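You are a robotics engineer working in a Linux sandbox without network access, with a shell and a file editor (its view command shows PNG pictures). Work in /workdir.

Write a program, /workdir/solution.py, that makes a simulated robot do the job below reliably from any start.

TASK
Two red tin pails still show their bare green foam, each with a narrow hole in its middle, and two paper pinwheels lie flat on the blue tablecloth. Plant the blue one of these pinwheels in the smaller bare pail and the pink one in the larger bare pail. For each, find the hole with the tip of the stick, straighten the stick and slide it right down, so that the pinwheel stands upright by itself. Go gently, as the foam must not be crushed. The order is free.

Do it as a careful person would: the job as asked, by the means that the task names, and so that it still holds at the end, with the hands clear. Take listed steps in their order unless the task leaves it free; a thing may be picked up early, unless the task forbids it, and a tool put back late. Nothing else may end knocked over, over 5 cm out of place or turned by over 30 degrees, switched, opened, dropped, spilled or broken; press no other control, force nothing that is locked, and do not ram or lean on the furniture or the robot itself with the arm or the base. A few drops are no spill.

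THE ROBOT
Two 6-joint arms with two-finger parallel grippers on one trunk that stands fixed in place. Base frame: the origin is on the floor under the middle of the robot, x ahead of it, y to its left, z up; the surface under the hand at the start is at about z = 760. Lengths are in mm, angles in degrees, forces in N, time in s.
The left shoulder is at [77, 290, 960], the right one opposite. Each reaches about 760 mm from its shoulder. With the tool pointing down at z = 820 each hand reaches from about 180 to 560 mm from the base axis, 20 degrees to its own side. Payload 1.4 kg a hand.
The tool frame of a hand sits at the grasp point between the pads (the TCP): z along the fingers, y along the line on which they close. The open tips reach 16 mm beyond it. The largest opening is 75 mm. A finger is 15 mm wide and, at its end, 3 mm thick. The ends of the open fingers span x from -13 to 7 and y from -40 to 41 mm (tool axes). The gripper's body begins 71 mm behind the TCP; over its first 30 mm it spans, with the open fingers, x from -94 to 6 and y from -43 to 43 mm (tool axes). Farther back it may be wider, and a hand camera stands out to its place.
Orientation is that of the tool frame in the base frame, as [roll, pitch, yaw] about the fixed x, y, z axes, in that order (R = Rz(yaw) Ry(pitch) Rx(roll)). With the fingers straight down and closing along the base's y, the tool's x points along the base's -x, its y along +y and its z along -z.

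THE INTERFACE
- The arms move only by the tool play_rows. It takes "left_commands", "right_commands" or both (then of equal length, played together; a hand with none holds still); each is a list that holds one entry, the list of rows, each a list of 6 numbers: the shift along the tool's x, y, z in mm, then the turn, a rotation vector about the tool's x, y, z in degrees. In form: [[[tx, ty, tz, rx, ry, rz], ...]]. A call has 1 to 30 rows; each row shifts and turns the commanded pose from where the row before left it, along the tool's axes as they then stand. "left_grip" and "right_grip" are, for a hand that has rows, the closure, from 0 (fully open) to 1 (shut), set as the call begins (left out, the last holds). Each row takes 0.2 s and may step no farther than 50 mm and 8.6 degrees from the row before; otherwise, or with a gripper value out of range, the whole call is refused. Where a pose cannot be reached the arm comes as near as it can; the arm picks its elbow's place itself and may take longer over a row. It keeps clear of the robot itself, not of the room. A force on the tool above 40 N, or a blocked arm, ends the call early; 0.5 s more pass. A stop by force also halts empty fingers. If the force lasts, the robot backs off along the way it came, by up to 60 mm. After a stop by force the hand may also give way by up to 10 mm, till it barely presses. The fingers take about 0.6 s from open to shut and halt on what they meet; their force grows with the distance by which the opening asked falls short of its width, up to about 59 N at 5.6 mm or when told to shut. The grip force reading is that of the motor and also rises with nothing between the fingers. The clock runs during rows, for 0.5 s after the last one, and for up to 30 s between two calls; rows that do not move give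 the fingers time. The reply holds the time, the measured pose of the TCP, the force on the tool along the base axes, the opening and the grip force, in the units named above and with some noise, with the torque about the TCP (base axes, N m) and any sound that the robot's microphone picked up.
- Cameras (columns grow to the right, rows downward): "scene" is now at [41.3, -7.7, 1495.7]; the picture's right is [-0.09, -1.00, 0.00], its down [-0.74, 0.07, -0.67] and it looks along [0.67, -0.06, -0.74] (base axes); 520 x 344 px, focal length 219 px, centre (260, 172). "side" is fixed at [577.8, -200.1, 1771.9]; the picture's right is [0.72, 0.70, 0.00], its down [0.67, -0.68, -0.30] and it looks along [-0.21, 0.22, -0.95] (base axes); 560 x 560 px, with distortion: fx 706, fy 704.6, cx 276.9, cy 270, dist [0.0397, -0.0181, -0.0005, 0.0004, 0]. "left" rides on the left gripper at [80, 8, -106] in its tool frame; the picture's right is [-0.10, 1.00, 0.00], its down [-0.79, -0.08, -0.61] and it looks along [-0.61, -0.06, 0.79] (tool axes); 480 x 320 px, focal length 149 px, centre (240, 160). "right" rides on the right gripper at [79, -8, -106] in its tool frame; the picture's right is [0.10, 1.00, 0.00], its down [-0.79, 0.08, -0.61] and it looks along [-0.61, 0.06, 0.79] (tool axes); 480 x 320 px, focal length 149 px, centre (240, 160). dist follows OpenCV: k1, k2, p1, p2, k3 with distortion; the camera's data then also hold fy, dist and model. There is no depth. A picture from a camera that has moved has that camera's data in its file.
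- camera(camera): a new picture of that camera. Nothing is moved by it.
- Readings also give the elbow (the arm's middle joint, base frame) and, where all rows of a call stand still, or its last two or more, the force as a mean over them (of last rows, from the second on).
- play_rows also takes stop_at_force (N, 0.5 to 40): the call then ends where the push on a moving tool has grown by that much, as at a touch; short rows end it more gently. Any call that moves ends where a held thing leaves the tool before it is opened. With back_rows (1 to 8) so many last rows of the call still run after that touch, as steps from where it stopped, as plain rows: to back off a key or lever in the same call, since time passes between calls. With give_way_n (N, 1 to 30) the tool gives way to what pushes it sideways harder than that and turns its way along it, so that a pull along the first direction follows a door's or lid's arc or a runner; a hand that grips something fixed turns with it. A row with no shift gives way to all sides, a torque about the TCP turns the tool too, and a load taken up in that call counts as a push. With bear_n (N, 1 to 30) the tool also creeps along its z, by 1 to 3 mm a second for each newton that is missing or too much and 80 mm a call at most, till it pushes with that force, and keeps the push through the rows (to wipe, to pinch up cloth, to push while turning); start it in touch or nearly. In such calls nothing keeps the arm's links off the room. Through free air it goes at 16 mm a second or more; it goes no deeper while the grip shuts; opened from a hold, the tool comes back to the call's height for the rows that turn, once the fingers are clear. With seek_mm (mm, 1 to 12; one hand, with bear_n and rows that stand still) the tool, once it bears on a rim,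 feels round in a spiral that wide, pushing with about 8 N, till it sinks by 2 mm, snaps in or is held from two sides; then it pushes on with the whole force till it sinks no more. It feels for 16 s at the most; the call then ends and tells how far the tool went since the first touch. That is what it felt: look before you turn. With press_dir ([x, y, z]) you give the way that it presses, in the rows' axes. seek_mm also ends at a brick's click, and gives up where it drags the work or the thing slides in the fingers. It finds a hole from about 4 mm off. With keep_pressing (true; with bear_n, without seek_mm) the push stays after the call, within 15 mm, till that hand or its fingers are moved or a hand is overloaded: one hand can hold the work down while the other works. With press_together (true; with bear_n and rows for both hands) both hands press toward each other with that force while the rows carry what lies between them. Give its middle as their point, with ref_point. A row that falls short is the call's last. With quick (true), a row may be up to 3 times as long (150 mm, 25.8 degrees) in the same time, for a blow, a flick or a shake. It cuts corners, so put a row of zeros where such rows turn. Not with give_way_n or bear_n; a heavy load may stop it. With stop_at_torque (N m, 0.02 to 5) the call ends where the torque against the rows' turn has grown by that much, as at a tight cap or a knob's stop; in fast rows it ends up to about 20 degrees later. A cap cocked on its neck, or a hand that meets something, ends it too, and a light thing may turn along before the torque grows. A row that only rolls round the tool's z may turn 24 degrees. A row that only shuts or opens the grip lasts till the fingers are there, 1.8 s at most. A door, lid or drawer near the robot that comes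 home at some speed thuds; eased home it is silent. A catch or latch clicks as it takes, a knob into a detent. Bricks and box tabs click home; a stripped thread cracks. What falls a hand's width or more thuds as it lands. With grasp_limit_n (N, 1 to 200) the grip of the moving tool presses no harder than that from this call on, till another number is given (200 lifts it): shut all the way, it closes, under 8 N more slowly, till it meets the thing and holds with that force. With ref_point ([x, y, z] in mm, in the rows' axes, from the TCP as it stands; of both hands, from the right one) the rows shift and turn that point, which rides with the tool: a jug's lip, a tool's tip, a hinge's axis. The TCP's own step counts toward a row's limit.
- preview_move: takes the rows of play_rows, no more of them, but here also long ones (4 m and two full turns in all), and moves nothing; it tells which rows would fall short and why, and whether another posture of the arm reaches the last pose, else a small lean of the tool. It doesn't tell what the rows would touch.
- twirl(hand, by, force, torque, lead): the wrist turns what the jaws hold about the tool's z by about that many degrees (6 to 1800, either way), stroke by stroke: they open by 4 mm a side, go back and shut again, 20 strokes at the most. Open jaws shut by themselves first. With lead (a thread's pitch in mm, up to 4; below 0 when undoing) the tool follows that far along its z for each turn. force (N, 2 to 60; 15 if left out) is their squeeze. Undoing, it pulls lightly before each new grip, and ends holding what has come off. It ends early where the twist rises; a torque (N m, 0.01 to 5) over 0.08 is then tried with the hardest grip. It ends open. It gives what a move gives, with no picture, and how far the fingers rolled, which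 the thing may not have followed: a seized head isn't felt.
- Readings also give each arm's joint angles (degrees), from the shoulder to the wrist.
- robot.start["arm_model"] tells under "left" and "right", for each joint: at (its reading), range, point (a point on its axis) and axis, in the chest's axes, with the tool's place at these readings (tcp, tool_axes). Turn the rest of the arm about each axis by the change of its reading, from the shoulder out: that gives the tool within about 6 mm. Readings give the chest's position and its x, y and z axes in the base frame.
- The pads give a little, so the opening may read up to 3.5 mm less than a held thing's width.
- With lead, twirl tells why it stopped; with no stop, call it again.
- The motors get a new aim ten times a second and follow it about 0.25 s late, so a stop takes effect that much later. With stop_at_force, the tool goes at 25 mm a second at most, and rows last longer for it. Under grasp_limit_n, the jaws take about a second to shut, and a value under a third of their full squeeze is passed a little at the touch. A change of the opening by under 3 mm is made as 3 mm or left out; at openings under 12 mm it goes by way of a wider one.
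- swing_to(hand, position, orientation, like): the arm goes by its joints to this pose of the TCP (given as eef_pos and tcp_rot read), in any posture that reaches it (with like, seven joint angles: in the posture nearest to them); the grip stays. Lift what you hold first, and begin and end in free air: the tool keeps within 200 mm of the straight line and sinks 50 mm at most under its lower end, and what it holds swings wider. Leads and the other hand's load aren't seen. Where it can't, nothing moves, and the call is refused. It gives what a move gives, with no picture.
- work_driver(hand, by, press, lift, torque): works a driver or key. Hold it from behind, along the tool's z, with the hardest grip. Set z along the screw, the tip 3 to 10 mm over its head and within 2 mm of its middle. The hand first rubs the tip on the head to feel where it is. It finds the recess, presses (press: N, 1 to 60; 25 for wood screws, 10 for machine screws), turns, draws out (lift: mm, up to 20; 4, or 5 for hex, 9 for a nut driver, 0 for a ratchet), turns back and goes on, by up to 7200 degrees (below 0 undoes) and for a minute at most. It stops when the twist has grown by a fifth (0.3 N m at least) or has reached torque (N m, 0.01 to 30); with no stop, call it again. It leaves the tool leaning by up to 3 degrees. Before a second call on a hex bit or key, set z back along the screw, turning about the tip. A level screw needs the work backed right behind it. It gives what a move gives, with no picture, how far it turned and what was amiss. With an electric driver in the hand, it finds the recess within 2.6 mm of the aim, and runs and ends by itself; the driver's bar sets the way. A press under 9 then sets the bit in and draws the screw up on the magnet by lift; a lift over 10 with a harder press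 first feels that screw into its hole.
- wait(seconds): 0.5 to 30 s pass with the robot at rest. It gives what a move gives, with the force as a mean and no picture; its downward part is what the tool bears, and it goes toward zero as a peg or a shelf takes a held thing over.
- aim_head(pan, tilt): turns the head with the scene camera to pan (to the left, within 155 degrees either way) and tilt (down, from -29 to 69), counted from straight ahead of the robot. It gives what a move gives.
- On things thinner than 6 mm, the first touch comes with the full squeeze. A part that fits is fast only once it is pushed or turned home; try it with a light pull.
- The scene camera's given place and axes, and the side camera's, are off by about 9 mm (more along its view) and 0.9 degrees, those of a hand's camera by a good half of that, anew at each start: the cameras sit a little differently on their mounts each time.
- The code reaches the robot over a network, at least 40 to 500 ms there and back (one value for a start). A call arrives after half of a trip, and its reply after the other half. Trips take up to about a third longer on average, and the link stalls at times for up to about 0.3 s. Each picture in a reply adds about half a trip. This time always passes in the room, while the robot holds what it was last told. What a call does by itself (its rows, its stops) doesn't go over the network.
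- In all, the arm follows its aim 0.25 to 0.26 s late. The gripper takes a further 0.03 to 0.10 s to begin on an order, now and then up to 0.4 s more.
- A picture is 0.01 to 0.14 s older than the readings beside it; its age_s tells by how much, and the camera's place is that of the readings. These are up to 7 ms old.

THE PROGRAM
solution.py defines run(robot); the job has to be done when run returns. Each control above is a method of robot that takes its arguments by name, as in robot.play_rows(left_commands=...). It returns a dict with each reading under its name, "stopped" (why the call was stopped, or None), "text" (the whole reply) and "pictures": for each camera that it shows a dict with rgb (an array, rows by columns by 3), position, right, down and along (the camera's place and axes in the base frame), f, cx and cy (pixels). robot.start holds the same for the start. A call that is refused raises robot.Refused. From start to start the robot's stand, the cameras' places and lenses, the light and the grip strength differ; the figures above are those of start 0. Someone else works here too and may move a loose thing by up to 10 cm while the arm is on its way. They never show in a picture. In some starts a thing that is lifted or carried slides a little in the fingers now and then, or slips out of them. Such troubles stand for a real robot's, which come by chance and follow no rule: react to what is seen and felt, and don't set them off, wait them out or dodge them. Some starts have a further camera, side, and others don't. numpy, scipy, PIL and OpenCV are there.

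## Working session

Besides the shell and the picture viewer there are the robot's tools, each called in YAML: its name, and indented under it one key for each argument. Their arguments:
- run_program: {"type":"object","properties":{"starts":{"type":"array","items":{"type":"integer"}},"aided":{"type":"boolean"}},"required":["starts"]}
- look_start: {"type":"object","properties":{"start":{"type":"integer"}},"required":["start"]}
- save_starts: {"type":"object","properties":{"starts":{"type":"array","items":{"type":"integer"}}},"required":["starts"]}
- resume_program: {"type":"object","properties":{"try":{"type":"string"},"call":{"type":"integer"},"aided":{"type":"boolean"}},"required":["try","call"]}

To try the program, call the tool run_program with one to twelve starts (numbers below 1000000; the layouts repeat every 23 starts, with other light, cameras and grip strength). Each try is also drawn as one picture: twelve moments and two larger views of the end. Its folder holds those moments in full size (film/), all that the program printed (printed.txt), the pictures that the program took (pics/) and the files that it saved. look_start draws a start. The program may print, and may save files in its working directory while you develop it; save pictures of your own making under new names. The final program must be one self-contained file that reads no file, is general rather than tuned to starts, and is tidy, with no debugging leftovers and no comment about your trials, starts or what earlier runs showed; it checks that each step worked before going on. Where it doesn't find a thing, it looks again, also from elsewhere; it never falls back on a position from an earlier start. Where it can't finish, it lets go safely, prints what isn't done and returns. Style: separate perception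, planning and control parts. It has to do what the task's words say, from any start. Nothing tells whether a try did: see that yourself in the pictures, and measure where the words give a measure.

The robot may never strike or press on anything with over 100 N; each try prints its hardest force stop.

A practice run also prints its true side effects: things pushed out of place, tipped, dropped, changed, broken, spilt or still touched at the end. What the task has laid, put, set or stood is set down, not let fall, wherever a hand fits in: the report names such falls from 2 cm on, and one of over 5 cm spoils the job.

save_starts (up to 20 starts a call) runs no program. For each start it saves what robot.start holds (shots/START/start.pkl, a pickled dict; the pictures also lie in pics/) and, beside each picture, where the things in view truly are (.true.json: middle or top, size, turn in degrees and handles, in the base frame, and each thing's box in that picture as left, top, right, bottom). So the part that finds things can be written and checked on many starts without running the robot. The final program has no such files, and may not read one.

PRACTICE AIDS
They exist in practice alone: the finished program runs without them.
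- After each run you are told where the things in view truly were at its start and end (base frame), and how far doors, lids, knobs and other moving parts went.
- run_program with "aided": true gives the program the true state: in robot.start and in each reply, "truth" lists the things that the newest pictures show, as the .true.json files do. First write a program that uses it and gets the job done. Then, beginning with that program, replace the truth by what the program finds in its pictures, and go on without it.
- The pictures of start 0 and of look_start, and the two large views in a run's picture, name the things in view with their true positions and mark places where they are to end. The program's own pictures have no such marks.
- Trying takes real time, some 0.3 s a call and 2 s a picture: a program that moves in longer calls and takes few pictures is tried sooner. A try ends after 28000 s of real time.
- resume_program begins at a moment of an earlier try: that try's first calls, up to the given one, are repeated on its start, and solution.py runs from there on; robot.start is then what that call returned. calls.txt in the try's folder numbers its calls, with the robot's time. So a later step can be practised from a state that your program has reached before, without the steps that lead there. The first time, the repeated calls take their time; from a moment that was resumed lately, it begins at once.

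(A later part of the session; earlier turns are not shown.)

View /workdir/dev/m.png

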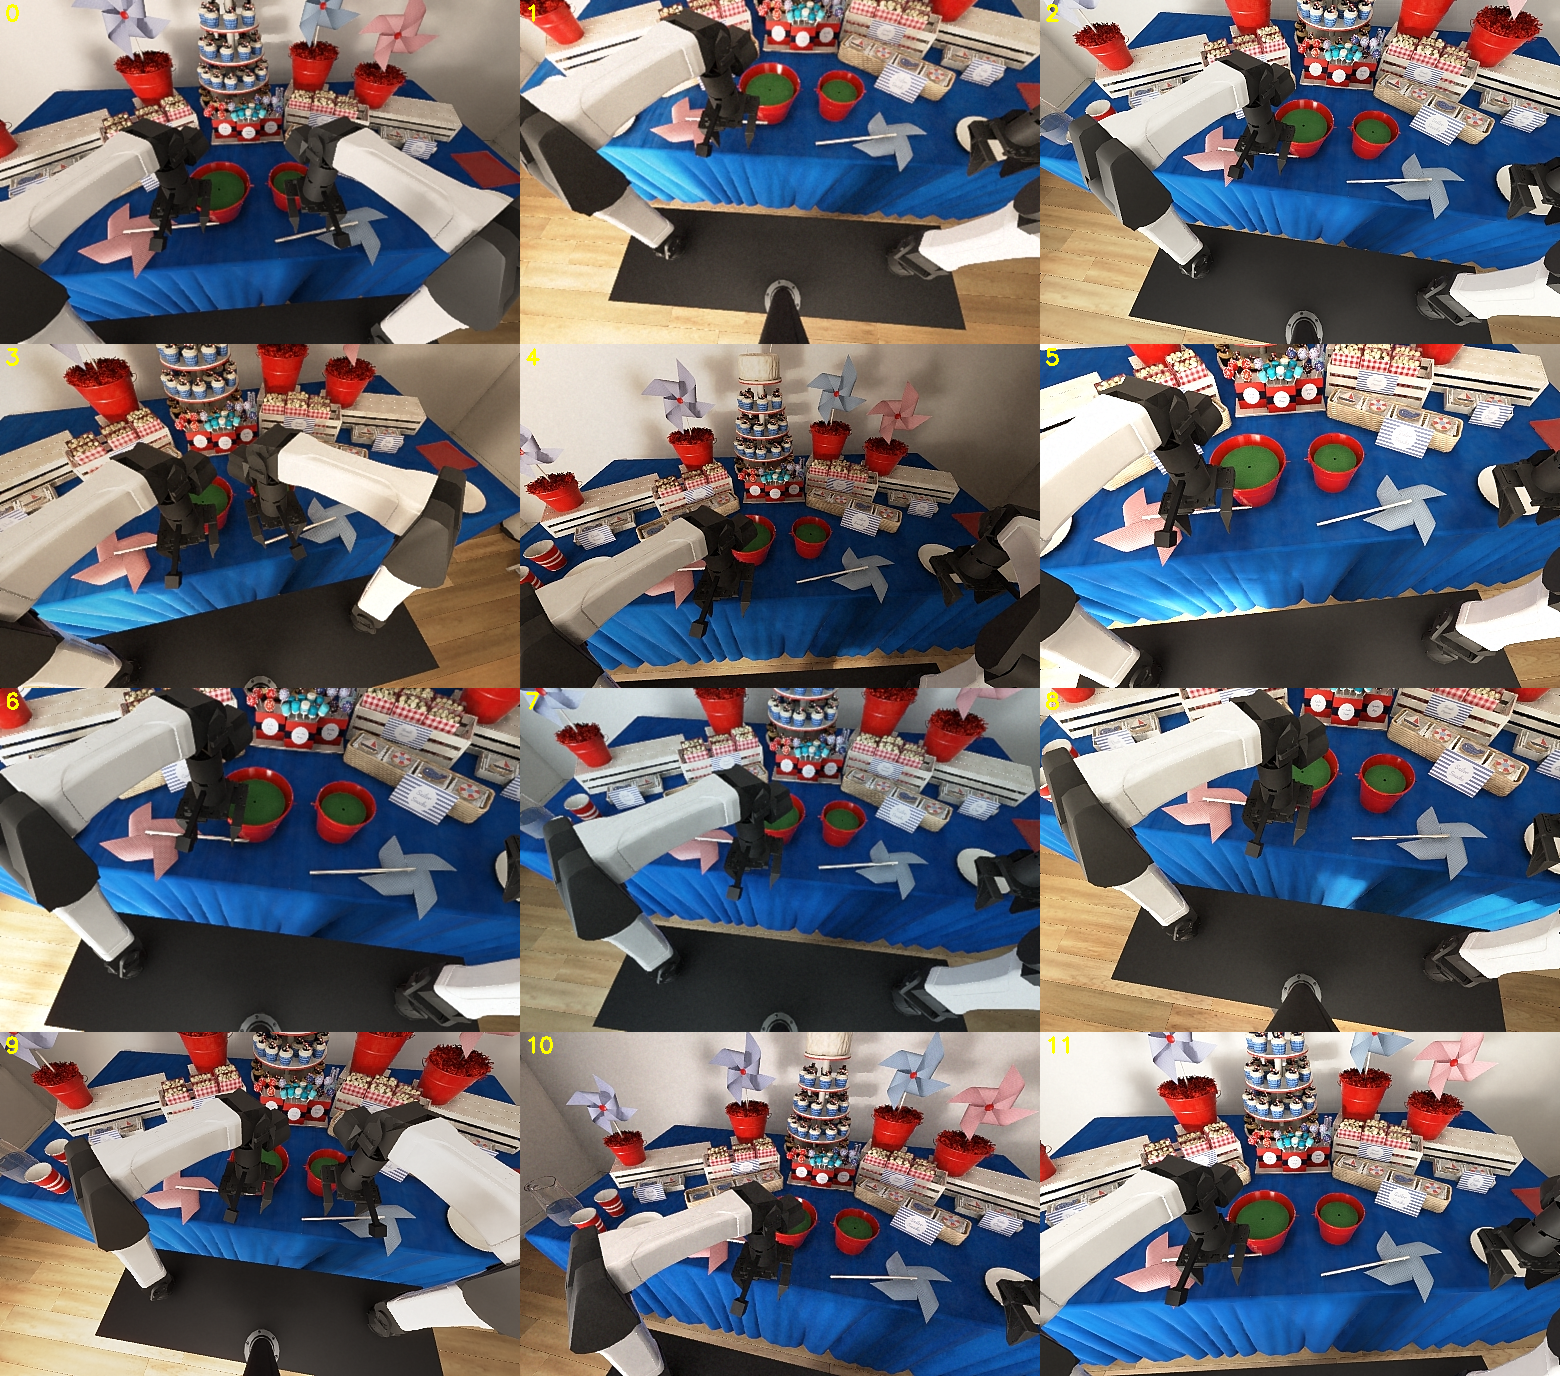

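```bash
cd /workdir; cat > dev/summ.py <<'E'
import pickle, json, glob, os,sys
for s in sorted(int(x) for x in os.listdir('shots')):
    d=pickle.load(open(f'shots/{s}/start.pkl','rb'))
    th={}
    for f in glob.glob(f'shots/{s}/pics/*.true.json'):
        for t in json.load(open(f))['things']:
            th[t['name']]=t
    g=lambda n:[int(v) for v in th[n]['centre']]+[th[n]['yaw']] if n in th else None
    print(s,'side' in d['pictures'],[int(v) for v in d['left_eef_pos']],[int(v) for v in d['right_eef_pos']],g('medium tin pail'),g('small tin pail'),g('medium pink pinwheel'),g('small blue pinwheel'), [int(v) for v in d['pictures']['side']['position']] if 'side' in d['pictures'] else None)
E
python3 dev/summ.py; python3 -c "import mujoco; print(mujoco.__version__)"; python3 -c "
import pickle
for s in (1,2):
    d=pickle.load(open(f'shots/{s}/start.pkl','rb')); print(d['text'])"
```

```text
0 True [305, 135, 1014] [289, -163, 1014] [530, 90, 831, -90.0] [550, -175, 823, -90.0] [435, 251, 797, -172.0] [382, -240, 793, 5.0] [577, -200, 1771]
1 True [299, 148, 1014] [258, -471, 1013] [630, 90, 831, -90.0] None [535, 251, 797, -172.0] [482, -240, 793, 5.0] [659, 36, 1857]
2 True [297, 149, 1014] [257, -471, 1012] [580, 90, 831, -90.0] None [485, 251, 797, -172.0] [432, -240, 793, 5.0] [579, -18, 1854]
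3 True [256, 90, 1014] [253, -102, 1014] [530, 90, 831, -90.0] [550, -175, 823, -90.0] [435, 251, 797, -172.0] [382, -240, 793, 5.0] [531, -87, 1804]
4 True [254, 101, 1014] [258, -470, 1014] [630, 90, 831, -90.0] None [535, 251, 797, -172.0] [482, -240, 793, 5.0] [629, -46, 2232]
5 True [299, 144, 1015] [255, -467, 1010] [580, 90, 831, -90.0] None [485, 251, 797, -172.0] [432, -240, 793, 5.0] [651, -205, 1823]
6 True [301, 140, 1015] [254, -468, 1012] [530, 90, 831, -90.0] None [435, 251, 797, -172.0] [382, -240, 793, 5.0] [476, 129, 2203]
7 True [256, 92, 1014] [258, -471, 1013] [630, 90, 831, -90.0] None [535, 251, 797, -172.0] [482, -240, 793, 5.0] [601, -231, 1856]
8 True [253, 100, 1014] [255, -468, 1011] [580, 90, 831, -90.0] None [485, 251, 797, -172.0] [432, -240, 793, 5.0] [558, -113, 1852]
9 True [263, 76, 1015] [286, -170, 1013] [530, 90, 831, -90.0] [550, -175, 823, -90.0] [435, 251, 797, -172.0] [382, -240, 793, 5.0] [498, 103, 1811]
10 True [254, 94, 1014] [258, -470, 1013] [630, 90, 831, -90.0] None [535, 251, 797, -172.0] [482, -240, 793, 5.0] [629, 104, 2214]
11 True [297, 149, 1015] [257, -470, 1013] [580, 90, 831, -90.0] None [485, 251, 797, -172.0] [432, -240, 793, 5.0] [1381, -234, 1719]
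12 True [263, 73, 1014] [288, -166, 1015] [580, 90, 831, -90.0] [600, -175, 823, -90.0] [485, 251, 797, -172.0] [432, -240, 793, 5.0] [601, -35, 2161]
13 True [256, 90, 1015] [254, -467, 1012] [580, 90, 831, -90.0] None [485, 251, 797, -172.0] [432, -240, 793, 5.0] [590, -54, 2206]
14 True [261, 83, 1014] [292, -161, 1014] [580, 90, 831, -90.0] [600, -175, 823, -90.0] [485, 251, 797, -172.0] [432, -240, 793, 5.0] [617, -201, 2140]
15 True [250, 106, 1014] [303, -139, 1014] [580, 90, 831, -90.0] [600, -175, 823, -90.0] [485, 251, 797, -172.0] [432, -240, 793, 5.0] [1078, 109, 1490]
16 True [252, 106, 1014] [255, -468, 1011] [580, 90, 831, -90.0] None [485, 251, 797, -172.0] [432, -240, 793, 5.0] [645, 26, 1832]
17 True [257, 94, 1013] [254, -468, 1011] [580, 90, 831, -90.0] None [485, 251, 797, -172.0] [432, -240, 793, 5.0] [671, -209, 1810]
18 True [256, 89, 1015] [289, -168, 1014] [580, 90, 831, -90.0] [600, -175, 823, -90.0] [485, 251, 797, -172.0] [432, -240, 793, 5.0] [549, -122, 1805]
19 True [297, 148, 1014] [257, -471, 1013] [580, 90, 831, -90.0] None [485, 251, 797, -172.0] [432, -240, 793, 5.0] [662, -102, 1829]
20 True [256, 95, 1014] [302, -139, 1014] [580, 90, 831, -90.0] [600, -175, 823, -90.0] [485, 251, 797, -172.0] [432, -240, 793, 5.0] [473, -49, 1824]
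21 True [263, 74, 1014] [255, -468, 1011] [580, 90, 831, -90.0] None [485, 251, 797, -172.0] [432, -240, 793, 5.0] [564, -163, 1840]
22 True [296, 149, 1014] [304, -138, 1014] [580, 90, 831, -90.0] [600, -175, 823, -90.0] [485, 251, 797, -172.0] [432, -240, 793, 5.0] [604, 70, 2160]
3.10.0
clock: 0.0
left_eef_pos: [299.5, 148.5, 1014.4]
left_tcp_rot: [179.8, 0.2, 179.7]
left_force: [0.3, -0.8, -0.8]
left_moment: [0.02, 0.0, 0.02]
left_opening: 75.0
left_gripper_force: 0.0
left_joint angles: [28.3, 11.2, 0.0, 84.4, 84.3, 90.3, 28.1]
left_elbow: [123.2, 266.1, 1219.2]
right_eef_pos: [258.3, -471.3, 1013.1]
right_tcp_rot: [-179.3, 0.0, 179.9]
right_force: [-0.1, -0.1, -0.1]
right_moment: [-0.04, -0.03, 0.0]
right_opening: 75.0
right_gripper_force: 0.0
right_joint angles: [-34.9, 5.4, 0.0, 91.4, 82.8, 90.6, -34.8]
right_elbow: [96.9, -326.0, 1223.0]
chest position: [-0.1, 0.1, 960.0]
chest axes: [[1.0, -0.0002, 0.0], [0.0002, 1.0, 0.0], [0.0, 0.0, 1.0]]
head pan, tilt: [4.3, 65.3]
clock: 0.0
left_eef_pos: [297.4, 149.7, 1014.9]
left_tcp_rot: [-179.5, 0.0, 179.9]
left_force: [0.7, -0.3, -0.9]
left_moment: [0.0, 0.01, -0.01]
left_opening: 75.0
left_gripper_force: 0.0
left_joint angles: [27.9, 10.6, 0.0, 85.1, 84.2, 89.6, 27.8]
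left_elbow: [120.0, 268.0, 1220.0]
right_eef_pos: [257.4, -471.4, 1012.9]
right_tcp_rot: [-179.4, -0.1, 179.7]
right_force: [-0.1, -1.2, -0.2]
right_moment: [0.0, -0.01, -0.03]
right_opening: 75.0
right_gripper_force: 0.0
right_joint angles: [-35.1, 5.4, 0.0, 91.5, 82.8, 90.6, -34.8]
right_elbow: [96.0, -326.2, 1223.1]
chest position: [-0.1, -0.0, 959.9]
chest axes: [[1.0, -0.0002, 0.0], [0.0002, 1.0, 0.0], [0.0, 0.0, 1.0]]
head pan, tilt: [8.7, 59.8]
```

```bash
cd /workdir; cat > dev/kin.py <<'E'
import numpy as np, pickle
from scipy.spatial.transform import Rotation as Rot
from scipy.optimize import least_squares
def rv(v): return Rot.from_rotvec(v).as_matrix()
class Chain:
    def __init__(s,start,side):
        m=start['arm_model'][side]
        s.at=np.array(m['at']); s.range=np.array(m['range']); s.point=np.array(m['point']); s.axis=np.array(m['axis'])
        s.tcp=np.array(m['tcp']); s.R=Rot.from_matrix(np.array(m['tool_axes']).T).as_matrix()
        s.o=np.array(start['chest position']); s.idx=[i for i in range(7) if s.range[i,1]>s.range[i,0]]
    def fk(s,q,pts=False):
        R=np.eye(3); t=np.zeros(3); P=[]
        for i in range(7):
            P.append(R@s.point[i]+t+s.o)
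            if i not in s.idx: continue
            Ri=rv(s.axis[i]/np.linalg.norm(s.axis[i])*np.radians(q[i]-s.at[i]))
            t=t+R@(s.point[i]-Ri@s.point[i]); R=R@Ri
        if pts: return R@s.tcp+t+s.o,R@s.R,np.array(P)
        return R@s.tcp+t+s.o,R@s.R
    def ik(s,p,R,q0=None):
        q0=np.array(s.at if q0 is None else q0,float)
        def f(x):
            q=q0.copy(); q[s.idx]=x
            pp,RR=s.fk(q)
            return np.r_[pp-p,200*Rot.from_matrix(RR@R.T).as_rotvec()]
        lo,hi=s.range[s.idx,0],s.range[s.idx,1]
        r=least_squares(f,np.clip(q0[s.idx],lo+1,hi-1),bounds=(lo,hi))
        q=q0.copy(); q[s.idx]=r.x
        return q,np.linalg.norm(r.fun)
def frame(z,x):
    z=np.array(z,float); z/=np.linalg.norm(z); x=np.array(x,float); x-=z*(x@z); x/=np.linalg.norm(x)
    return np.c_[x,np.cross(z,x),z]
E
cat > dev/t1.py <<'E'
from kin import *
np.set_printoptions(precision=0,suppress=True,linewidth=150)
d=pickle.load(open('../shots/0/start.pkl','rb'))
L=Chain(d,'left'); Rr=Chain(d,'right')
print('camera beneath (tool x down)')
for ch,name,pail,zt in((L,'L',(530,90),872),(L,'L',(630,90),872),(Rr,'R',(550,-175),855),(Rr,'R',(650,-175),855)):
  for pitch in (0,20):
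    for yaw in ((-25,-60) if name=='L' else (14,50)):
      for z in (940,1060):
        a=np.radians(yaw);p=np.radians(pitch)
        R=frame([np.cos(a)*np.cos(p),np.sin(a)*np.cos(p),-np.sin(p)],[0,0,-1])
        q,e=ch.ik(np.r_[pail,z],R,[20,10,0,60,0,90,0]); P=ch.fk(q,True)[2]
        print(name,pail,pitch,yaw,z,q,round(e,1),P[3],P[4],P[5])
print('camera above')
for ch,name,pail,zt in((L,'L',(530,90),872),(L,'L',(630,90),872)):
  for pitch in (15,30):
    for yaw in (-115,-90,-70,45,65,90):
      for z in (960,1060):
        a=np.radians(yaw);p=np.radians(pitch)
        R=frame([np.cos(a)*np.cos(p),np.sin(a)*np.cos(p),-np.sin(p)],[0,0,1])
        best=min((ch.ik(np.r_[pail,z],R,[20,40,0,60,60,j5,j6]) for j5 in(30,150) for j6 in(-90,90)),key=lambda r:r[1])
        print(name,pail,pitch,yaw,z,best[0],round(best[1],1))
E
cd dev; python3 t1.py
```

```text
camera beneath (tool x down)
L (530, 90) 0 -25 940 [ 24.  27.   0. 134. -71.  89.   0.] 0.0 [ 186.  245. 1196.] [311. 190. 984.] [ 379.  160. 1024.]
L (530, 90) 0 -25 1060 [ 24.   7.   0. 125. -42.  89.   0.] 0.0 [ 107.  279. 1222.] [ 311.  190. 1104.] [ 379.  160. 1144.]
L (530, 90) 0 -60 940 [ 10.  33.   0. 123. -66.  40.   0.] 0.0 [ 220.  273. 1182.] [374. 246. 984.] [ 447.  234. 1024.]
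L (530, 90) 0 -60 1060 [ 10.  16.   0. 114. -40.  40.   0.] 0.0 [ 150.  284. 1214.] [ 374.  246. 1104.] [ 447.  234. 1144.]
L (530, 90) 20 -25 940 [ 24.  18.   0. 122. -30.  89.  -0.] 0.0 [ 151.  260. 1212.] [ 338.  178. 1064.] [ 414.  144. 1075.]
L (530, 90) 20 -25 1060 [ 24.   8.   0. 105.  -2.  89.  -0.] 0.0 [ 110.  278. 1222.] [ 338.  178. 1184.] [ 414.  144. 1195.]
L (530, 90) 20 -60 940 [ 12.  24.   0. 110. -16.  46. -21.] 0.0 [ 184.  273. 1202.] [ 396.  226. 1073.] [ 478.  208. 1073.]
L (530, 90) 20 -60 1060 [ 12.  16.   0.  92.  10.  46. -21.] 0.0 [ 150.  280. 1214.] [ 396.  226. 1193.] [ 478.  208. 1193.]
L (630, 90) 0 -25 940 [ 18.  40.   0. 109. -59.  83.   0.] 0.0 [ 240.  240. 1162.] [409. 184. 984.] [ 479.  160. 1024.]
L (630, 90) 0 -25 1060 [ 18.  26.   0. 100. -36.  83.   0.] 0.0 [ 187.  258. 1198.] [ 409.  184. 1104.] [ 479.  160. 1144.]
L (630, 90) 0 -60 940 [  8.  48.   0.  93. -51.  38.   0.] 0.0 [ 274.  271. 1136.] [474. 244. 984.] [ 547.  234. 1024.]
L (630, 90) 0 -60 1060 [  8.  36.   0.  84. -30.  38.   0.] 0.0 [ 233.  276. 1174.] [ 474.  244. 1104.] [ 547.  234. 1144.]
L (630, 90) 20 -25 940 [ 19.  35.   0.  95. -20.  84.  -2.] 0.0 [ 222.  245. 1176.] [ 436.  172. 1064.] [ 515.  145. 1075.]
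L (630, 90) 20 -25 1060 [19. 28.  0. 77.  4. 84. -2.] 0.0 [ 197.  253. 1192.] [ 436.  172. 1184.] [ 515.  145. 1195.]
L (630, 90) 20 -60 940 [ 10.  44.   0.  78.  -2.  44. -22.] 0.0 [ 259.  265. 1151.] [ 496.  223. 1075.] [ 579.  209. 1073.]
L (630, 90) 20 -60 1060 [ 10.  41.   0.  55.  24.  44. -22.] 0.0 [ 250.  267. 1159.] [ 496.  223. 1195.] [ 579.  209. 1193.]
R (550, -175) 0 14 940 [ 14.  25.   0. 137. -72.  90.   0.] 0.0 [ 188. -267. 1199.] [ 317. -234.  984.] [ 389. -215. 1023.]
R (550, -175) 0 14 1060 [ 14.   5.   0. 127. -42.  90.   0.] 0.0 [ 102. -289. 1223.] [ 317. -234. 1104.] [ 389. -215. 1143.]
R (550, -175) 0 50 940 [ -0.  31.   0. 125. -67.  40.   0.] 0.0 [ 217. -301. 1185.] [ 369. -302.  984.] [ 443. -302. 1023.]
R (550, -175) 0 50 1060 [ -0.  14.   0. 116. -40.  40.   0.] 0.0 [ 143. -301. 1216.] [ 369. -302. 1104.] [ 443. -302. 1143.]
R (550, -175) 20 14 940 [ 14.  16.   0. 124. -30.  90.   0.] 0.0 [ 149. -277. 1214.] [ 346. -226. 1064.] [ 426. -206. 1075.]
R (550, -175) 20 14 1060 [ 14.   6.   0. 107.  -3.  90.   0.] 0.0 [ 104. -289. 1223.] [ 346. -226. 1184.] [ 426. -206. 1195.]
R (550, -175) 20 50 940 [  2.  22.   0. 113. -17.  46. -21.] 0.0 [ 179. -295. 1205.] [ 394. -286. 1073.] [ 478. -282. 1073.]
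R (550, -175) 20 50 1060 [  2.  14.   0.  95.   9.  46. -21.] 0.0 [ 143. -296. 1216.] [ 394. -286. 1193.] [ 478. -282. 1193.]
R (650, -175) 0 14 940 [ 11.  39.   0. 110. -59.  87.   0.] 0.0 [ 243. -264. 1165.] [ 416. -230.  984.] [ 489. -215. 1023.]
R (650, -175) 0 14 1060 [ 11.  25.   0. 102. -36.  87.   0.] 0.0 [ 187. -275. 1200.] [ 416. -230. 1104.] [ 489. -215. 1143.]
R (650, -175) 0 50 940 [ -0.  47.   0.  96. -52.  40.   0.] 0.0 [ 272. -301. 1141.] [ 469. -302.  984.] [ 543. -302. 1023.]
R (650, -175) 0 50 1060 [ -0.  34.   0.  87. -31.  40.   0.] 0.0 [ 228. -301. 1178.] [ 469. -302. 1104.] [ 543. -302. 1143.]
R (650, -175) 20 14 940 [ 11.  34.   0.  97. -21.  88.  -1.] 0.0 [ 225. -267. 1179.] [ 445. -223. 1064.] [ 526. -206. 1075.]
R (650, -175) 20 14 1060 [11. 27.  0. 79.  4. 88. -1.] 0.0 [ 198. -272. 1195.] [ 445. -223. 1184.] [ 526. -206. 1195.]
R (650, -175) 20 50 940 [  2.  42.   0.  81.  -4.  46. -21.] 0.0 [ 256. -293. 1156.] [ 494. -285. 1074.] [ 578. -283. 1073.]
R (650, -175) 20 50 1060 [  2.  38.   0.  59.  21.  46. -21.] 0.0 [ 244. -294. 1167.] [ 494. -285. 1194.] [ 578. -283. 1193.]
camera above
L (530, 90) 15 -115 960 [ 6. 69.  0. 40. 88. 18. 69.] 49.4
L (530, 90) 15 -115 1060 [ 7. 58.  0. 40. 88. 15. 80.] 61.0
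L (530, 90) 15 -90 960 [  5.  49.   0.  78.  36.  16. 107.] 0.0
L (530, 90) 15 -90 1060 [  5.  43.   0.  66.  54.  16. 107.] 0.0
L (530, 90) 15 -70 960 [  3.  40.   0.  91.  20.  23. 118.] 50.0
L (530, 90) 15 -70 1060 [  3.  33.   0.  79.  40.  23. 118.] 50.0
L (530, 90) 15 45 960 [ 44.  54.   0.  68.  53. 165. -95.] 0.0
L (530, 90) 15 45 1060 [ 44.  50.   0.  53.  72. 165. -95.] 0.0
L (530, 90) 15 65 960 [ 42.  69.   0.  40.  88. 162. -70.] 43.6
L (530, 90) 15 65 1060 [ 42.  58.   0.  40.  88. 165. -81.] 55.1
L (530, 90) 15 90 960 [ 40.  66.   0.  43.  88. 156. -62.] 119.1
L (530, 90) 15 90 1060 [ 39.  57.   0.  43.  88. 162. -73.] 133.3
L (530, 90) 30 -115 960 [ 7. 65.  0. 37. 88. 32. 72.] 40.7
L (530, 90) 30 -115 1060 [ 7. 54.  0. 39. 88. 29. 82.] 60.4
L (530, 90) 30 -90 960 [  5.  48.   0.  70.  53.  30. 101.] 0.0
L (530, 90) 30 -90 1060 [  5.  46.   0.  49.  75.  30. 101.] 0.0
L (530, 90) 30 -70 960 [  5.  36.   0.  90.  30.  36. 118.] 34.2
L (530, 90) 30 -70 1060 [  5.  31.   0.  74.  51.  36. 118.] 34.2
L (530, 90) 30 45 960 [ 43.  52.   0.  62.  63. 150. -94.] 0.0
L (530, 90) 30 45 1060 [ 43.  53.   0.  36.  87. 150. -94.] 0.0
L (530, 90) 30 65 960 [ 42.  66.   0.  37.  88. 149. -73.] 35.5
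L (530, 90) 30 65 1060 [ 41.  54.   0.  38.  88. 151. -83.] 55.1
L (530, 90) 30 90 960 [ 39.  63.   0.  41.  88. 143. -60.] 103.4
L (530, 90) 30 90 1060 [ 39.  53.   0.  42.  88. 148. -69.] 125.1
L (630, 90) 15 -115 960 [  6.  84.   0.  14.  66.  10. 104.] 84.9
L (630, 90) 15 -115 1060 [  6.  76.   0.  14.  59.   5. 118.] 89.2
L (630, 90) 15 -90 960 [  4.  83.   0.  14.  60.  16. 114.] 9.0
L (630, 90) 15 -90 1060 [  4.  72.   0.  14.  65.  16. 118.] 20.1
L (630, 90) 15 -70 960 [  3.  66.   0.  43.  43.  23. 118.] 48.4
L (630, 90) 15 -70 1060 [  3.  70.   0.  14.  68.  23. 118.] 49.1
L (630, 90) 15 45 960 [  37.   74.    0.   31.   48.  163. -118.] 1.9
L (630, 90) 15 45 1060 [  37.   72.    0.   14.   66.  162. -118.] 14.8
L (630, 90) 15 65 960 [  36.   84.    0.   14.   64.  168. -107.] 55.5
L (630, 90) 15 65 1060 [  35.   74.    0.   14.   62.  171. -118.] 61.7
L (630, 90) 15 90 960 [  33.   87.    0.   14.   46.  178. -118.] 131.7
L (630, 90) 15 90 1060 [  33.   77.    0.   14.   56.  178. -118.] 134.2
L (630, 90) 30 -115 960 [ 5. 78.  0. 14. 80. 29. 90.] 88.0
L (630, 90) 30 -115 1060 [ 5. 70.  0. 14. 80. 25. 99.] 102.2
L (630, 90) 30 -90 960 [  5.  78.   0.  14.  71.  30. 108.] 20.4
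L (630, 90) 30 -90 1060 [  5.  68.   0.  14.  73.  30. 116.] 36.0
L (630, 90) 30 -70 960 [  4.  63.   0.  41.  52.  36. 118.] 31.6
L (630, 90) 30 -70 1060 [  4.  66.   0.  14.  74.  36. 118.] 34.9
L (630, 90) 30 45 960 [  36.   77.    0.   14.   69.  149. -112.] 8.5
L (630, 90) 30 45 1060 [  36.   67.    0.   14.   72.  149. -118.] 24.8
L (630, 90) 30 65 960 [ 35.  78.   0.  14.  76. 152. -97.] 62.0
L (630, 90) 30 65 1060 [  35.   69.    0.   14.   77.  154. -106.] 76.4
L (630, 90) 30 90 960 [ 34.  78.   0.  14.  86. 149. -78.] 129.8
L (630, 90) 30 90 1060 [ 34.  70.   0.  14.  86. 155. -87.] 144.5
```

```bash
cd /workdir; cat > solution.py <<'E'
import numpy as np, pickle
from scipy.spatial.transform import Rotation as Rot
def frame(z,x):
    z=np.array(z,float); z/=np.linalg.norm(z); x=np.array(x,float); x-=z*(x@z); x/=np.linalg.norm(x)
    return np.c_[x,np.cross(z,x),z]
def rpy(R): return Rot.from_matrix(R).as_euler('xyz',degrees=True).tolist()
def run(robot):
    log=[]
    def show(tag,r,full=False):
        log.append((tag,r))
        print('--',tag,list(r.get('pictures',{})),r.get('stopped'))
        if full: print(r['text']); print([k for k in r])
        else:
            for s in('left','right'): print('  ',r.get('clock'),s,r.get(s+'_eef_pos'),r.get(s+'_tcp_rot'),r.get(s+'_force'))
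    D=frame([0,0,-1],[-1,0,0])
    show('swL',robot.swing_to(hand='left',position=[250,450,1050],orientation=rpy(D)),True)
    show('swR',robot.swing_to(hand='right',position=[250,-450,1050],orientation=rpy(D)))
    show('head',robot.aim_head(pan=0,tilt=55),True)
    show('cam',robot.camera(camera='scene'),True)
    RL=frame([0,0,-1],[0,-1,0]); RR=frame([0,0,-1],[0,1,0])
    show('swL',robot.swing_to(hand='left',position=[435,251,950],orientation=rpy(RL)))
    show('rows',robot.play_rows(left_commands=[[[0,0,20,0,0,0]]*4]),True)
    show('cam',robot.camera(camera='left'))
    for i in range(6):
        show('small',robot.play_rows(left_commands=[[[0,1,0,0,0,0]]]))
    for i in range(6):
        show('small-',robot.play_rows(left_commands=[[[0,-1,0,0,0,0]]]))
    show('swL',robot.swing_to(hand='left',position=[435,251,1050],orientation=rpy(RL)))
    show('swL',robot.swing_to(hand='left',position=[570,90,960],orientation=rpy(D)))
    show('cam',robot.camera(camera='left'))
    show('cam',robot.camera(camera='side'))
    R=frame([1,-0.45,-0.4],[0,0,-1])
    show('swL',robot.swing_to(hand='left',position=[530,90,1000],orientation=rpy(R)))
    show('swR',robot.swing_to(hand='right',position=[480,-100,1000],orientation=rpy(frame([0.2,1,-0.8],[0,0,-1]))))
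    show('cam',robot.camera(camera='left'))
    show('cam',robot.camera(camera='right'))
    show('cam',robot.camera(camera='scene'))
    show('cam',robot.camera(camera='side'))
    pickle.dump(log,open('log.pkl','wb'))
E
```

```text
(no output)
```

run_program:
  starts: [0]
  aided: true

```text
start 0: the program crashed; ended at 0 s after 1 calls; force stops 0; side effects: none; picture: runs/003_start0/film.png
truly, at the start (base frame, mm): small blue pinwheel middle [382.0, -240.0, 793.0], turned 5.0 degrees; small right foam hole top [550.0, -175.0, 785.0], turned -90.0 degrees; medium pink pinwheel middle [435.0, 251.0, 797.0], turned -172.0 degrees; floral foam block middle [530.0, 90.0, 818.0], turned -88.0 degrees; medium tin pail middle [530.0, 90.0, 831.0], turned -90.0 degrees; right small pinwheel vanes middle [393.0, -372.0, 790.0], turned to 7.3 degrees (shut 0.0, open 360.0); floral foam block middle [550.0, -175.0, 810.0], turned -90.0 degrees; small tin pail middle [550.0, -175.0, 823.0], turned -90.0 degrees; left medium pail handle middle [578.0, 90.0, 828.0], turned to -0.0 degrees (shut 0.0, open 276.0); left medium pinwheel vanes middle [415.0, 392.0, 793.0], turned to 9.2 degrees (shut 0.0, open 360.0); right small pail handle middle [591.0, -175.0, 827.0], turned to -0.0 degrees (shut 0.0, open 266.0)
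truly, at the end (base frame, mm): small blue pinwheel middle [382.0, -240.0, 793.0], turned 5.0 degrees; small right foam hole top [550.0, -175.0, 785.0], turned -90.0 degrees; medium pink pinwheel middle [435.0, 251.0, 797.0], turned -172.0 degrees; floral foam block middle [530.0, 90.0, 818.0], turned -88.0 degrees; medium tin pail middle [530.0, 90.0, 831.0], turned -90.0 degrees; right small pinwheel vanes middle [393.0, -372.0, 790.0], turned to 7.3 degrees (shut 0.0, open 360.0); floral foam block middle [550.0, -175.0, 810.0], turned -90.0 degrees; small tin pail middle [550.0, -175.0, 823.0], turned -90.0 degrees; left medium pail handle middle [578.0, 90.0, 828.0], turned to -0.0 degrees (shut 0.0, open 276.0); left medium pinwheel vanes middle [415.0, 392.0, 793.0], turned to 9.2 degrees (shut 0.0, open 360.0); right small pail handle middle [591.0, -175.0, 827.0], turned to -0.0 degrees (shut 0.0, open 266.0)
truly, parts that move: right small pinwheel vanes turns from 0 (shut) to 360 (open) degrees: 7.3 at the start, 7.3 to 7.3 on the way, 7.3 at the end; left medium pail handle turns from 0 (shut) to 276 (open) degrees: -0 at the start, -0 to -0 on the way, -0 at the end; left medium pinwheel vanes turns from 0 (shut) to 360 (open) degrees: 9.2 at the start, 9.2 to 9.2 on the way, 9.2 at the end; right small pail handle turns from 0 (shut) to 266 (open) degrees: -0 at the start, -0 to -0 on the way, -0 at the end
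Traceback (most recent call last):
  File "solution.py", line 16, in run
    show('swL',robot.swing_to(hand='left',position=[250,450,1050],orientation=rpy(D)),True)
               ~~~~~~~~~~~~~~^^^^^^^^^^^^^^^^^^^^^^^^^^^^^^^^^^^^^^^^^^^^^^^^^^^^^^^^
Refused: it found no way there; nothing moved
```

```bash
cd /workdir/dev; cat > t2.py <<'E'
from kin import *
np.set_printoptions(precision=0,suppress=True,linewidth=150)
d=pickle.load(open('../shots/0/start.pkl','rb'))
L=Chain(d,'left'); Rr=Chain(d,'right')
D=frame([0,0,-1],[-1,0,0]);RL=frame([0,0,-1],[0,-1,0])
for ch,p,R in [(L,[250,450,1050],D),(L,[250,450,1010],D),(L,[435,251,950],RL),(L,[435,251,1000],RL),(L,[570,90,960],D),(L,[530,90,1000],frame([1,-0.45,-0.4],[0,0,-1])),(Rr,[480,-100,1000],frame([0.2,1,-0.8],[0,0,-1])),(L,[535,251,790],RL),(L,[535,251,790],frame([0,0.17,-1],[0,-1,0])),(L,[535,230,790],frame([0,-0.17,-1],[0,-1,0]))]:
    q,e=ch.ik(np.array(p),R); print(p,q,round(e,1))
E
python3 t2.py; cd ..; sed -i 's/450,1050/450,1010/; s/251,1050/251,1000/' solution.py
```

```text
[250, 450, 1050] [-33.   1.   0.  89.  88.  90. -33.] 10.2
[250, 450, 1010] [-33.   2.   0.  96.  82.  90. -33.] 0.0
[435, 251, 950] [ 1. 23.  0. 84. 73. 90. 91.] 0.0
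[435, 251, 1000] [ 1. 24.  0. 71. 85. 90. 91.] 0.0
[570, 90, 960] [21. 64.  0. 14. 87. 90. 22.] 70.7
[530, 90, 1000] [ 24.  11.   0. 115. -16.  90.  -0.] 0.0
[480, -100, 1000] [ 14.  23.   0.  81.  48.  45. -53.] 0.0
[535, 251, 790] [ 1. 55.  0. 68. 57. 90. 91.] 0.0
[535, 251, 790] [  4.  55.   0.  66.  59. 100.  94.] 0.0
[535, 230, 790] [-0. 56.  0. 68. 56. 80. 90.] 0.0
```

```bash
cd /workdir; sed -i 's/position=\[570,90,960\],orientation=rpy(D)/position=[520,90,980],orientation=rpy(frame([0.5,-0.2,-1],[-1,0.4,0]))/' solution.py
```

```text
(no output)
```

run_program:
  starts: [0]
  aided: true

```text
start 0: the program ran to its end; ended at 30 s after 29 calls; force stops 0; side effects: none; picture: runs/004_start0/film.png
truly, at the start (base frame, mm): small blue pinwheel middle [382.0, -240.0, 793.0], turned 5.0 degrees; small right foam hole top [550.0, -175.0, 785.0], turned -90.0 degrees; medium pink pinwheel middle [435.0, 251.0, 797.0], turned -172.0 degrees; floral foam block middle [530.0, 90.0, 818.0], turned -88.0 degrees; medium tin pail middle [530.0, 90.0, 831.0], turned -90.0 degrees; right small pinwheel vanes middle [393.0, -372.0, 790.0], turned to 7.3 degrees (shut 0.0, open 360.0); floral foam block middle [550.0, -175.0, 810.0], turned -90.0 degrees; small tin pail middle [550.0, -175.0, 823.0], turned -90.0 degrees; left medium pail handle middle [578.0, 90.0, 828.0], turned to -0.0 degrees (shut 0.0, open 276.0); left medium pinwheel vanes middle [415.0, 392.0, 793.0], turned to 9.2 degrees (shut 0.0, open 360.0); right small pail handle middle [591.0, -175.0, 827.0], turned to -0.0 degrees (shut 0.0, open 266.0)
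truly, at the end (base frame, mm): small blue pinwheel middle [382.0, -240.0, 793.0], turned 5.0 degrees; small right foam hole top [550.0, -175.0, 785.0], turned -90.0 degrees; medium pink pinwheel middle [435.0, 251.0, 797.0], turned -172.0 degrees; floral foam block middle [530.0, 90.0, 818.0], turned -88.0 degrees; left medium pail handle middle [578.0, 90.0, 828.0], turned to -0.0 degrees (shut 0.0, open 276.0); medium tin pail middle [530.0, 90.0, 831.0], turned -90.0 degrees; floral foam block middle [550.0, -175.0, 810.0], turned -90.0 degrees; small tin pail middle [550.0, -175.0, 823.0], turned -90.0 degrees; right small pail handle middle [591.0, -175.0, 827.0], turned to -0.0 degrees (shut 0.0, open 266.0); right small pinwheel vanes middle [393.0, -372.0, 790.0], turned to 7.3 degrees (shut 0.0, open 360.0); striped menu card middle [694.0, 356.0, 802.0], turned -55.0 degrees; left medium pinwheel vanes middle [415.0, 392.0, 793.0], turned to 9.2 degrees (shut 0.0, open 360.0); wrapped lifebuoy biscuit middle [853.0, 256.0, 831.0], turned -54.0 degrees; wrapped sailboat biscuit middle [786.0, 353.0, 831.0], turned -54.0 degrees; marshmallow pop middle [923.0, 16.0, 868.0], turned -91.0 degrees; marshmallow pop middle [923.0, -8.0, 873.0], turned -90.0 degrees
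truly, parts that move: right small pinwheel vanes turns from 0 (shut) to 360 (open) degrees: 7.3 at the start, 7.3 to 7.3 on the way, 7.3 at the end; left medium pail handle turns from 0 (shut) to 276 (open) degrees: -0 at the start, -0 to -0 on the way, -0 at the end; left medium pinwheel vanes turns from 0 (shut) to 360 (open) degrees: 9.2 at the start, 9.2 to 9.2 on the way, 9.2 at the end; right small pail handle turns from 0 (shut) to 266 (open) degrees: -0 at the start, -0 to -0 on the way, -0 at the end
2, 179.8] [2.5, -1.7, 0.9]
-- small [] None
   14.1 left [430.1, 251.0, 868.7] [179.8, -0.1, -90.3] [2.9, -0.2, -0.2]
   14.1 right [252.2, -452.6, 1009.4] [-179.5, 0.2, 179.8] [2.8, -1.3, 1.6]
-- small [] None
   15.1 left [429.1, 251.1, 867.7] [179.6, -0.1, -90.3] [4.2, 0.2, 0.2]
   15.1 right [252.1, -452.5, 1009.4] [-179.5, 0.2, 179.8] [1.7, -1.8, 1.3]
-- small- [] None
   16.1 left [429.1, 251.1, 867.6] [179.6, -0.1, -90.3] [1.2, 0.1, 0.5]
   16.1 right [252.1, -452.5, 1009.4] [-179.5, 0.2, 179.8] [2.3, -1.3, 0.9]
-- small- [] None
   17.1 left [429.1, 251.2, 867.6] [179.6, -0.1, -90.3] [1.1, -0.1, -1.2]
   17.1 right [252.1, -452.5, 1009.4] [-179.5, 0.2, 179.8] [2.8, -2.1, 0.9]
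-- small- [] None
   18.1 left [429.1, 251.2, 867.6] [179.6, -0.1, -90.3] [-1.8, 0.3, -1.3]
   18.1 right [252.0, -452.5, 1009.4] [-179.5, 0.2, 179.8] [1.5, -1.3, 0.8]
-- small- [] None
   19.1 left [430.7, 251.0, 868.8] [179.9, -0.1, -90.3] [-2.1, -1.0, -0.4]
   19.1 right [252.0, -452.5, 1009.4] [-179.5, 0.2, 179.8] [2.2, -1.4, 1.5]
-- small- [] None
   20.1 left [432.1, 251.1, 869.8] [-179.9, -0.1, -90.3] [-4.3, 0.6, -0.2]
   20.1 right [252.0, -452.4, 1009.4] [-179.5, 0.2, 179.8] [2.4, -1.5, 1.3]
-- small- [] None
   21.1 left [433.6, 250.8, 871.3] [-179.7, -0.1, -90.3] [0.1, 0.5, -0.8]
   21.1 right [252.0, -452.4, 1009.4] [-179.5, 0.2, 179.8] [3.1, -1.5, 1.6]
-- swL [] None
   22.4 left [434.7, 251.5, 994.4] [179.3, -0.1, -90.2] [5.9, -0.3, 0.6]
   22.4 right [251.9, -452.3, 1009.2] [-179.5, 0.2, 179.8] [3.0, -1.6, 0.6]
-- swL [] None
   24.0 left [517.7, 91.0, 982.6] [-179.7, 28.3, 158.6] [-9.6, 3.5, -3.9]
   24.0 right [251.7, -452.4, 1009.2] [-179.5, 0.2, 179.7] [3.0, -0.5, 0.2]
-- cam ['left'] None
   None left None None None
   None right None None None
-- cam ['side'] None
   None left None None None
   None right None None None
-- swL [] None
   26.5 left [531.5, 88.0, 996.6] [-179.5, 69.3, 156.4] [5.5, -2.9, -0.3]
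   26.5 right [251.8, -452.2, 1009.2] [-179.5, 0.2, 179.8] [2.9, -1.1, -0.1]
-- swR [] None
   28.0 left [531.3, 88.5, 996.3] [-179.5, 69.3, 156.4] [-0.2, 0.4, 0.6]
   28.0 right [476.9, -100.2, 1001.9] [-179.9, 51.8, -101.4] [-9.3, -0.1, -3.6]
-- cam ['left'] None
   None left None None None
   None right None None None
-- cam ['right'] None
   None left None None None
   None right None None None
-- cam ['scene'] None
   None left None None None
   None right None None None
-- cam ['side'] None
   None left None None None
   None right None None None
```

```bash
cd /workdir/runs/004_start0; ls . pics film; grep -v "right \[" printed.txt | grep -v "None None" | head -90 | cut -c1-400
```

```text
.:
calls.txt
film
film.png
log.pkl
pics
printed.txt
solution.py

film:
00_0s.png
01_5s.png
02_5s.png
03_11s.png
04_16s.png
05_16s.png
06_21s.png
07_21s.png
08_27s.png
09_29s.png
10_29s.png
11_30s.png

pics:
000_left.json
000_left.png
000_right.json
000_right.png
000_scene.json
000_scene.png
000_side.json
000_side.png
004_scene.json
004_scene.png
007_left.json
007_left.png
025_left.json
025_left.png
026_side.json
026_side.png
030_left.json
030_left.png
031_right.json
031_right.png
032_scene.json
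032_scene.png
033_side.json
033_side.png
-- swL [] None
clock: 1.6
left_eef_pos: [252.6, 452.0, 1008.9]
left_tcp_rot: [179.4, 0.0, -179.8]
left_force: [3.4, 1.5, 2.3]
left_moment: [0.07, -0.03, 0.05]
left_opening: 75.0
left_gripper_force: 0.0
left_joint angles: [-32.5, 2.0, 0.0, 96.0, 81.7, 90.5, -32.3]
left_elbow: [84.1, 315.9, 1224.0]
right_eef_pos: [289.4, -163.8, 1014.6]
right_tcp_rot: [179.5, 0.0, -179.8]
right_force: [-0.1, 0.0, 0.2]
right_moment: [0.0, -0.01, 0.02]
right_opening: 75.0
right_gripper_force: 0.0
right_joint angles: [26.3, 7.6, 0.0, 88.6, 83.6, 89.6, 26.1]
right_elbow: [109.0, -276.1, 1221.9]
chest position: [-0.2, -0.1, 960.0]
chest axes: [[1.0, 0.0001, 0.0], [-0.0001, 1.0, 0.0], [0.0, 0.0, 1.0]]
head pan, tilt: [-5.1, 47.8]
['stopped', 'text', 'clock', 'left_eef_pos', 'left_tcp_rot', 'left_force', 'left_moment', 'left_opening', 'left_gripper_force', 'left_joint angles', 'left_elbow', 'right_eef_pos', 'right_tcp_rot', 'right_force', 'right_moment', 'right_opening', 'right_gripper_force', 'right_joint angles', 'right_elbow', 'chest position', 'chest axes', 'head pan, tilt', 'truth', 'pictures']
-- swR [] None
   3.3 left [251.7, 451.9, 1009.1] [179.5, -0.2, -179.8] [2.5, 1.0, 1.3]
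-- head [] None
clock: 4.7
left_eef_pos: [251.6, 451.9, 1009.1]
left_tcp_rot: [179.5, -0.2, -179.8]
left_force: [2.1, 1.2, 0.9]
left_moment: [0.09, 0.03, 0.06]
left_opening: 75.0
left_gripper_force: 0.1
left_joint angles: [-32.5, 2.0, 0.0, 96.0, 82.0, 90.5, -32.4]
left_elbow: [85.2, 316.0, 1224.2]
right_eef_pos: [252.4, -452.9, 1009.6]
right_tcp_rot: [-179.4, 0.3, 179.7]
right_force: [3.0, -0.6, 1.3]
right_moment: [-0.03, 0.02, -0.03]
right_opening: 75.0
right_gripper_force: 0.0
right_joint angles: [-32.7, 1.9, 0.0, 96.0, 81.6, 90.3, -32.5]
right_elbow: [84.0, -315.2, 1224.0]
chest position: [-0.2, -0.1, 960.0]
chest axes: [[1.0, 0.0, 0.0], [0.0, 1.0, 0.0], [0.0, 0.0, 1.0]]
head pan, tilt: [-0.1, 54.9]
['stopped', 'text', 'clock', 'left_eef_pos', 'left_tcp_rot', 'left_force', 'left_moment', 'left_opening', 'left_gripper_force', 'left_joint angles', 'left_elbow', 'right_eef_pos', 'right_tcp_rot', 'right_force', 'right_moment', 'right_opening', 'right_gripper_force', 'right_joint angles', 'right_elbow', 'chest position', 'chest axes', 'head pan, tilt', 'truth', 'pictures']
-- cam ['scene'] None
taken
['stopped', 'text', 'taken', 'truth', 'pictures']
-- swL [] None
   7.0 left [432.5, 251.3, 951.4] [-179.9, -0.1, -90.2] [-5.8, 1.1, -1.7]
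-- rows [] None
clock: 8.6
left_eef_pos: [437.1, 251.3, 875.6]
left_tcp_rot: [-179.2, -0.1, -90.2]
left_force: [0.6, -0.3, 1.4]
left_moment: [0.01, 0.08, 0.0]
left_opening: 75.0
left_gripper_force: 0.0
left_joint angles: [0.7, 25.9, 0.0, 96.8, 56.5, 89.9, 90.4]
left_elbow: [195.2, 298.1, 1196.9]
right_eef_pos: [252.3, -452.7, 1009.5]
right_tcp_rot: [-179.5, 0.3, 179.8]
right_force: [3.2, -1.6, 2.0]
right_moment: [-0.11, -0.02, -0.04]
right_opening: 75.0
right_gripper_force: 0.0
right_joint angles: [-32.7, 1.9, 0.0, 96.0, 81.6, 90.3, -32.5]
right_elbow: [84.0, -315.2, 1224.0]
left joints allow a turn about the tool's z of: [220.0, -20.0]
chest position: [-0.2, -0.1, 960.0]
chest axes: [[1.0, 0.0, 0.0], [0.0, 1.0, 0.0], [0.0, 0.0, 1.0]]
head pan, tilt: [-0.1, 54.9]
['stopped', 'text', 'clock', 'left_eef_pos', 'left_tcp_rot', 'left_force', 'left_moment', 'left_opening', 'left_gripper_force', 'left_joint angles', 'left_elbow', 'right_eef_pos', 'right_tcp_rot', 'right_force', 'right_moment', 'right_opening', 'right_gripper_force', 'right_joint angles', 'right_elbow', "left joints allow a turn about the tool's z of", 'chest position', 'chest axes', 'head pan, ti
-- cam ['left'] None
-- small [] None
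   10.1 left [435.4, 251.1, 874.2] [-179.5, -0.1, -90.3] [0.9, -0.6, 0.9]
-- small [] None
   11.1 left [434.7, 251.1, 873.1] [-179.6, -0.1, -90.3] [0.2, 0.4, 1.6]
-- small [] None
   12.1 left [433.4, 250.9, 872.0] [-179.8, -0.1, -90.3] [1.0, -0.5, 1.6]
-- small [] None
   13.1 left [432.0, 251.0, 870.1] [-180.0, -0.1, -90.3] [3.8, 0.2, -0.3]
-- small [] None
   14.1 left [430.1, 251.0, 868.7] [179.8, -0.1, -90.3] [2.9, -0.2, -0.2]
-- small [] None
   15.1 left [429.1, 251.1, 867.7] [179.6, -0.1, -90.3] [4.2, 0.2, 0.2]
-- small- [] None
   16.1 left [429.1, 251.1, 867.6] [179.6, -0.1, -90.3] [1.2, 0.1, 0.5]
-- small- [] None
```

View /workdir/runs/004_start0/film.png

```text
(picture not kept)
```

```bash
cd /workdir; cat > dev/view.py <<'E'
import sys, cv2, numpy as np
# view.py out scale cols file[:x0,y0,x1,y1] ...
out,sc,cols=sys.argv[1],float(sys.argv[2]),int(sys.argv[3]); ims=[]
for a in sys.argv[4:]:
    f,_,c=a.partition(':'); im=cv2.imread(f)
    if c: x0,y0,x1,y1=map(int,c.split(',')); im=im[y0:y1,x0:x1]
    im=cv2.resize(im,None,fx=sc,fy=sc,interpolation=cv2.INTER_CUBIC if sc>=1 else cv2.INTER_AREA)
    cv2.putText(im,f.split('/')[-1][:-4],(3,12),0,0.4,(0,255,255),1); ims.append(im)
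H=max(i.shape[0] for i in ims);W=max(i.shape[1] for i in ims)
ims=[cv2.copyMakeBorder(i,0,H-i.shape[0],0,W-i.shape[1],0) for i in ims]
while len(ims)%cols: ims.append(np.zeros_like(ims[0]))
cv2.imwrite(out,np.vstack([np.hstack(ims[i:i+cols]) for i in range(0,len(ims),cols)]))
E
P=runs/004_start0/pics; python3 dev/view.py dev/m.png 1.5 2 $P/004_scene.png $P/007_left.png $P/025_left.png $P/030_left.png $P/026_side.png:0,100,560,440 $P/033_side.png:0,150,560,500
```

```text
(no output)
```

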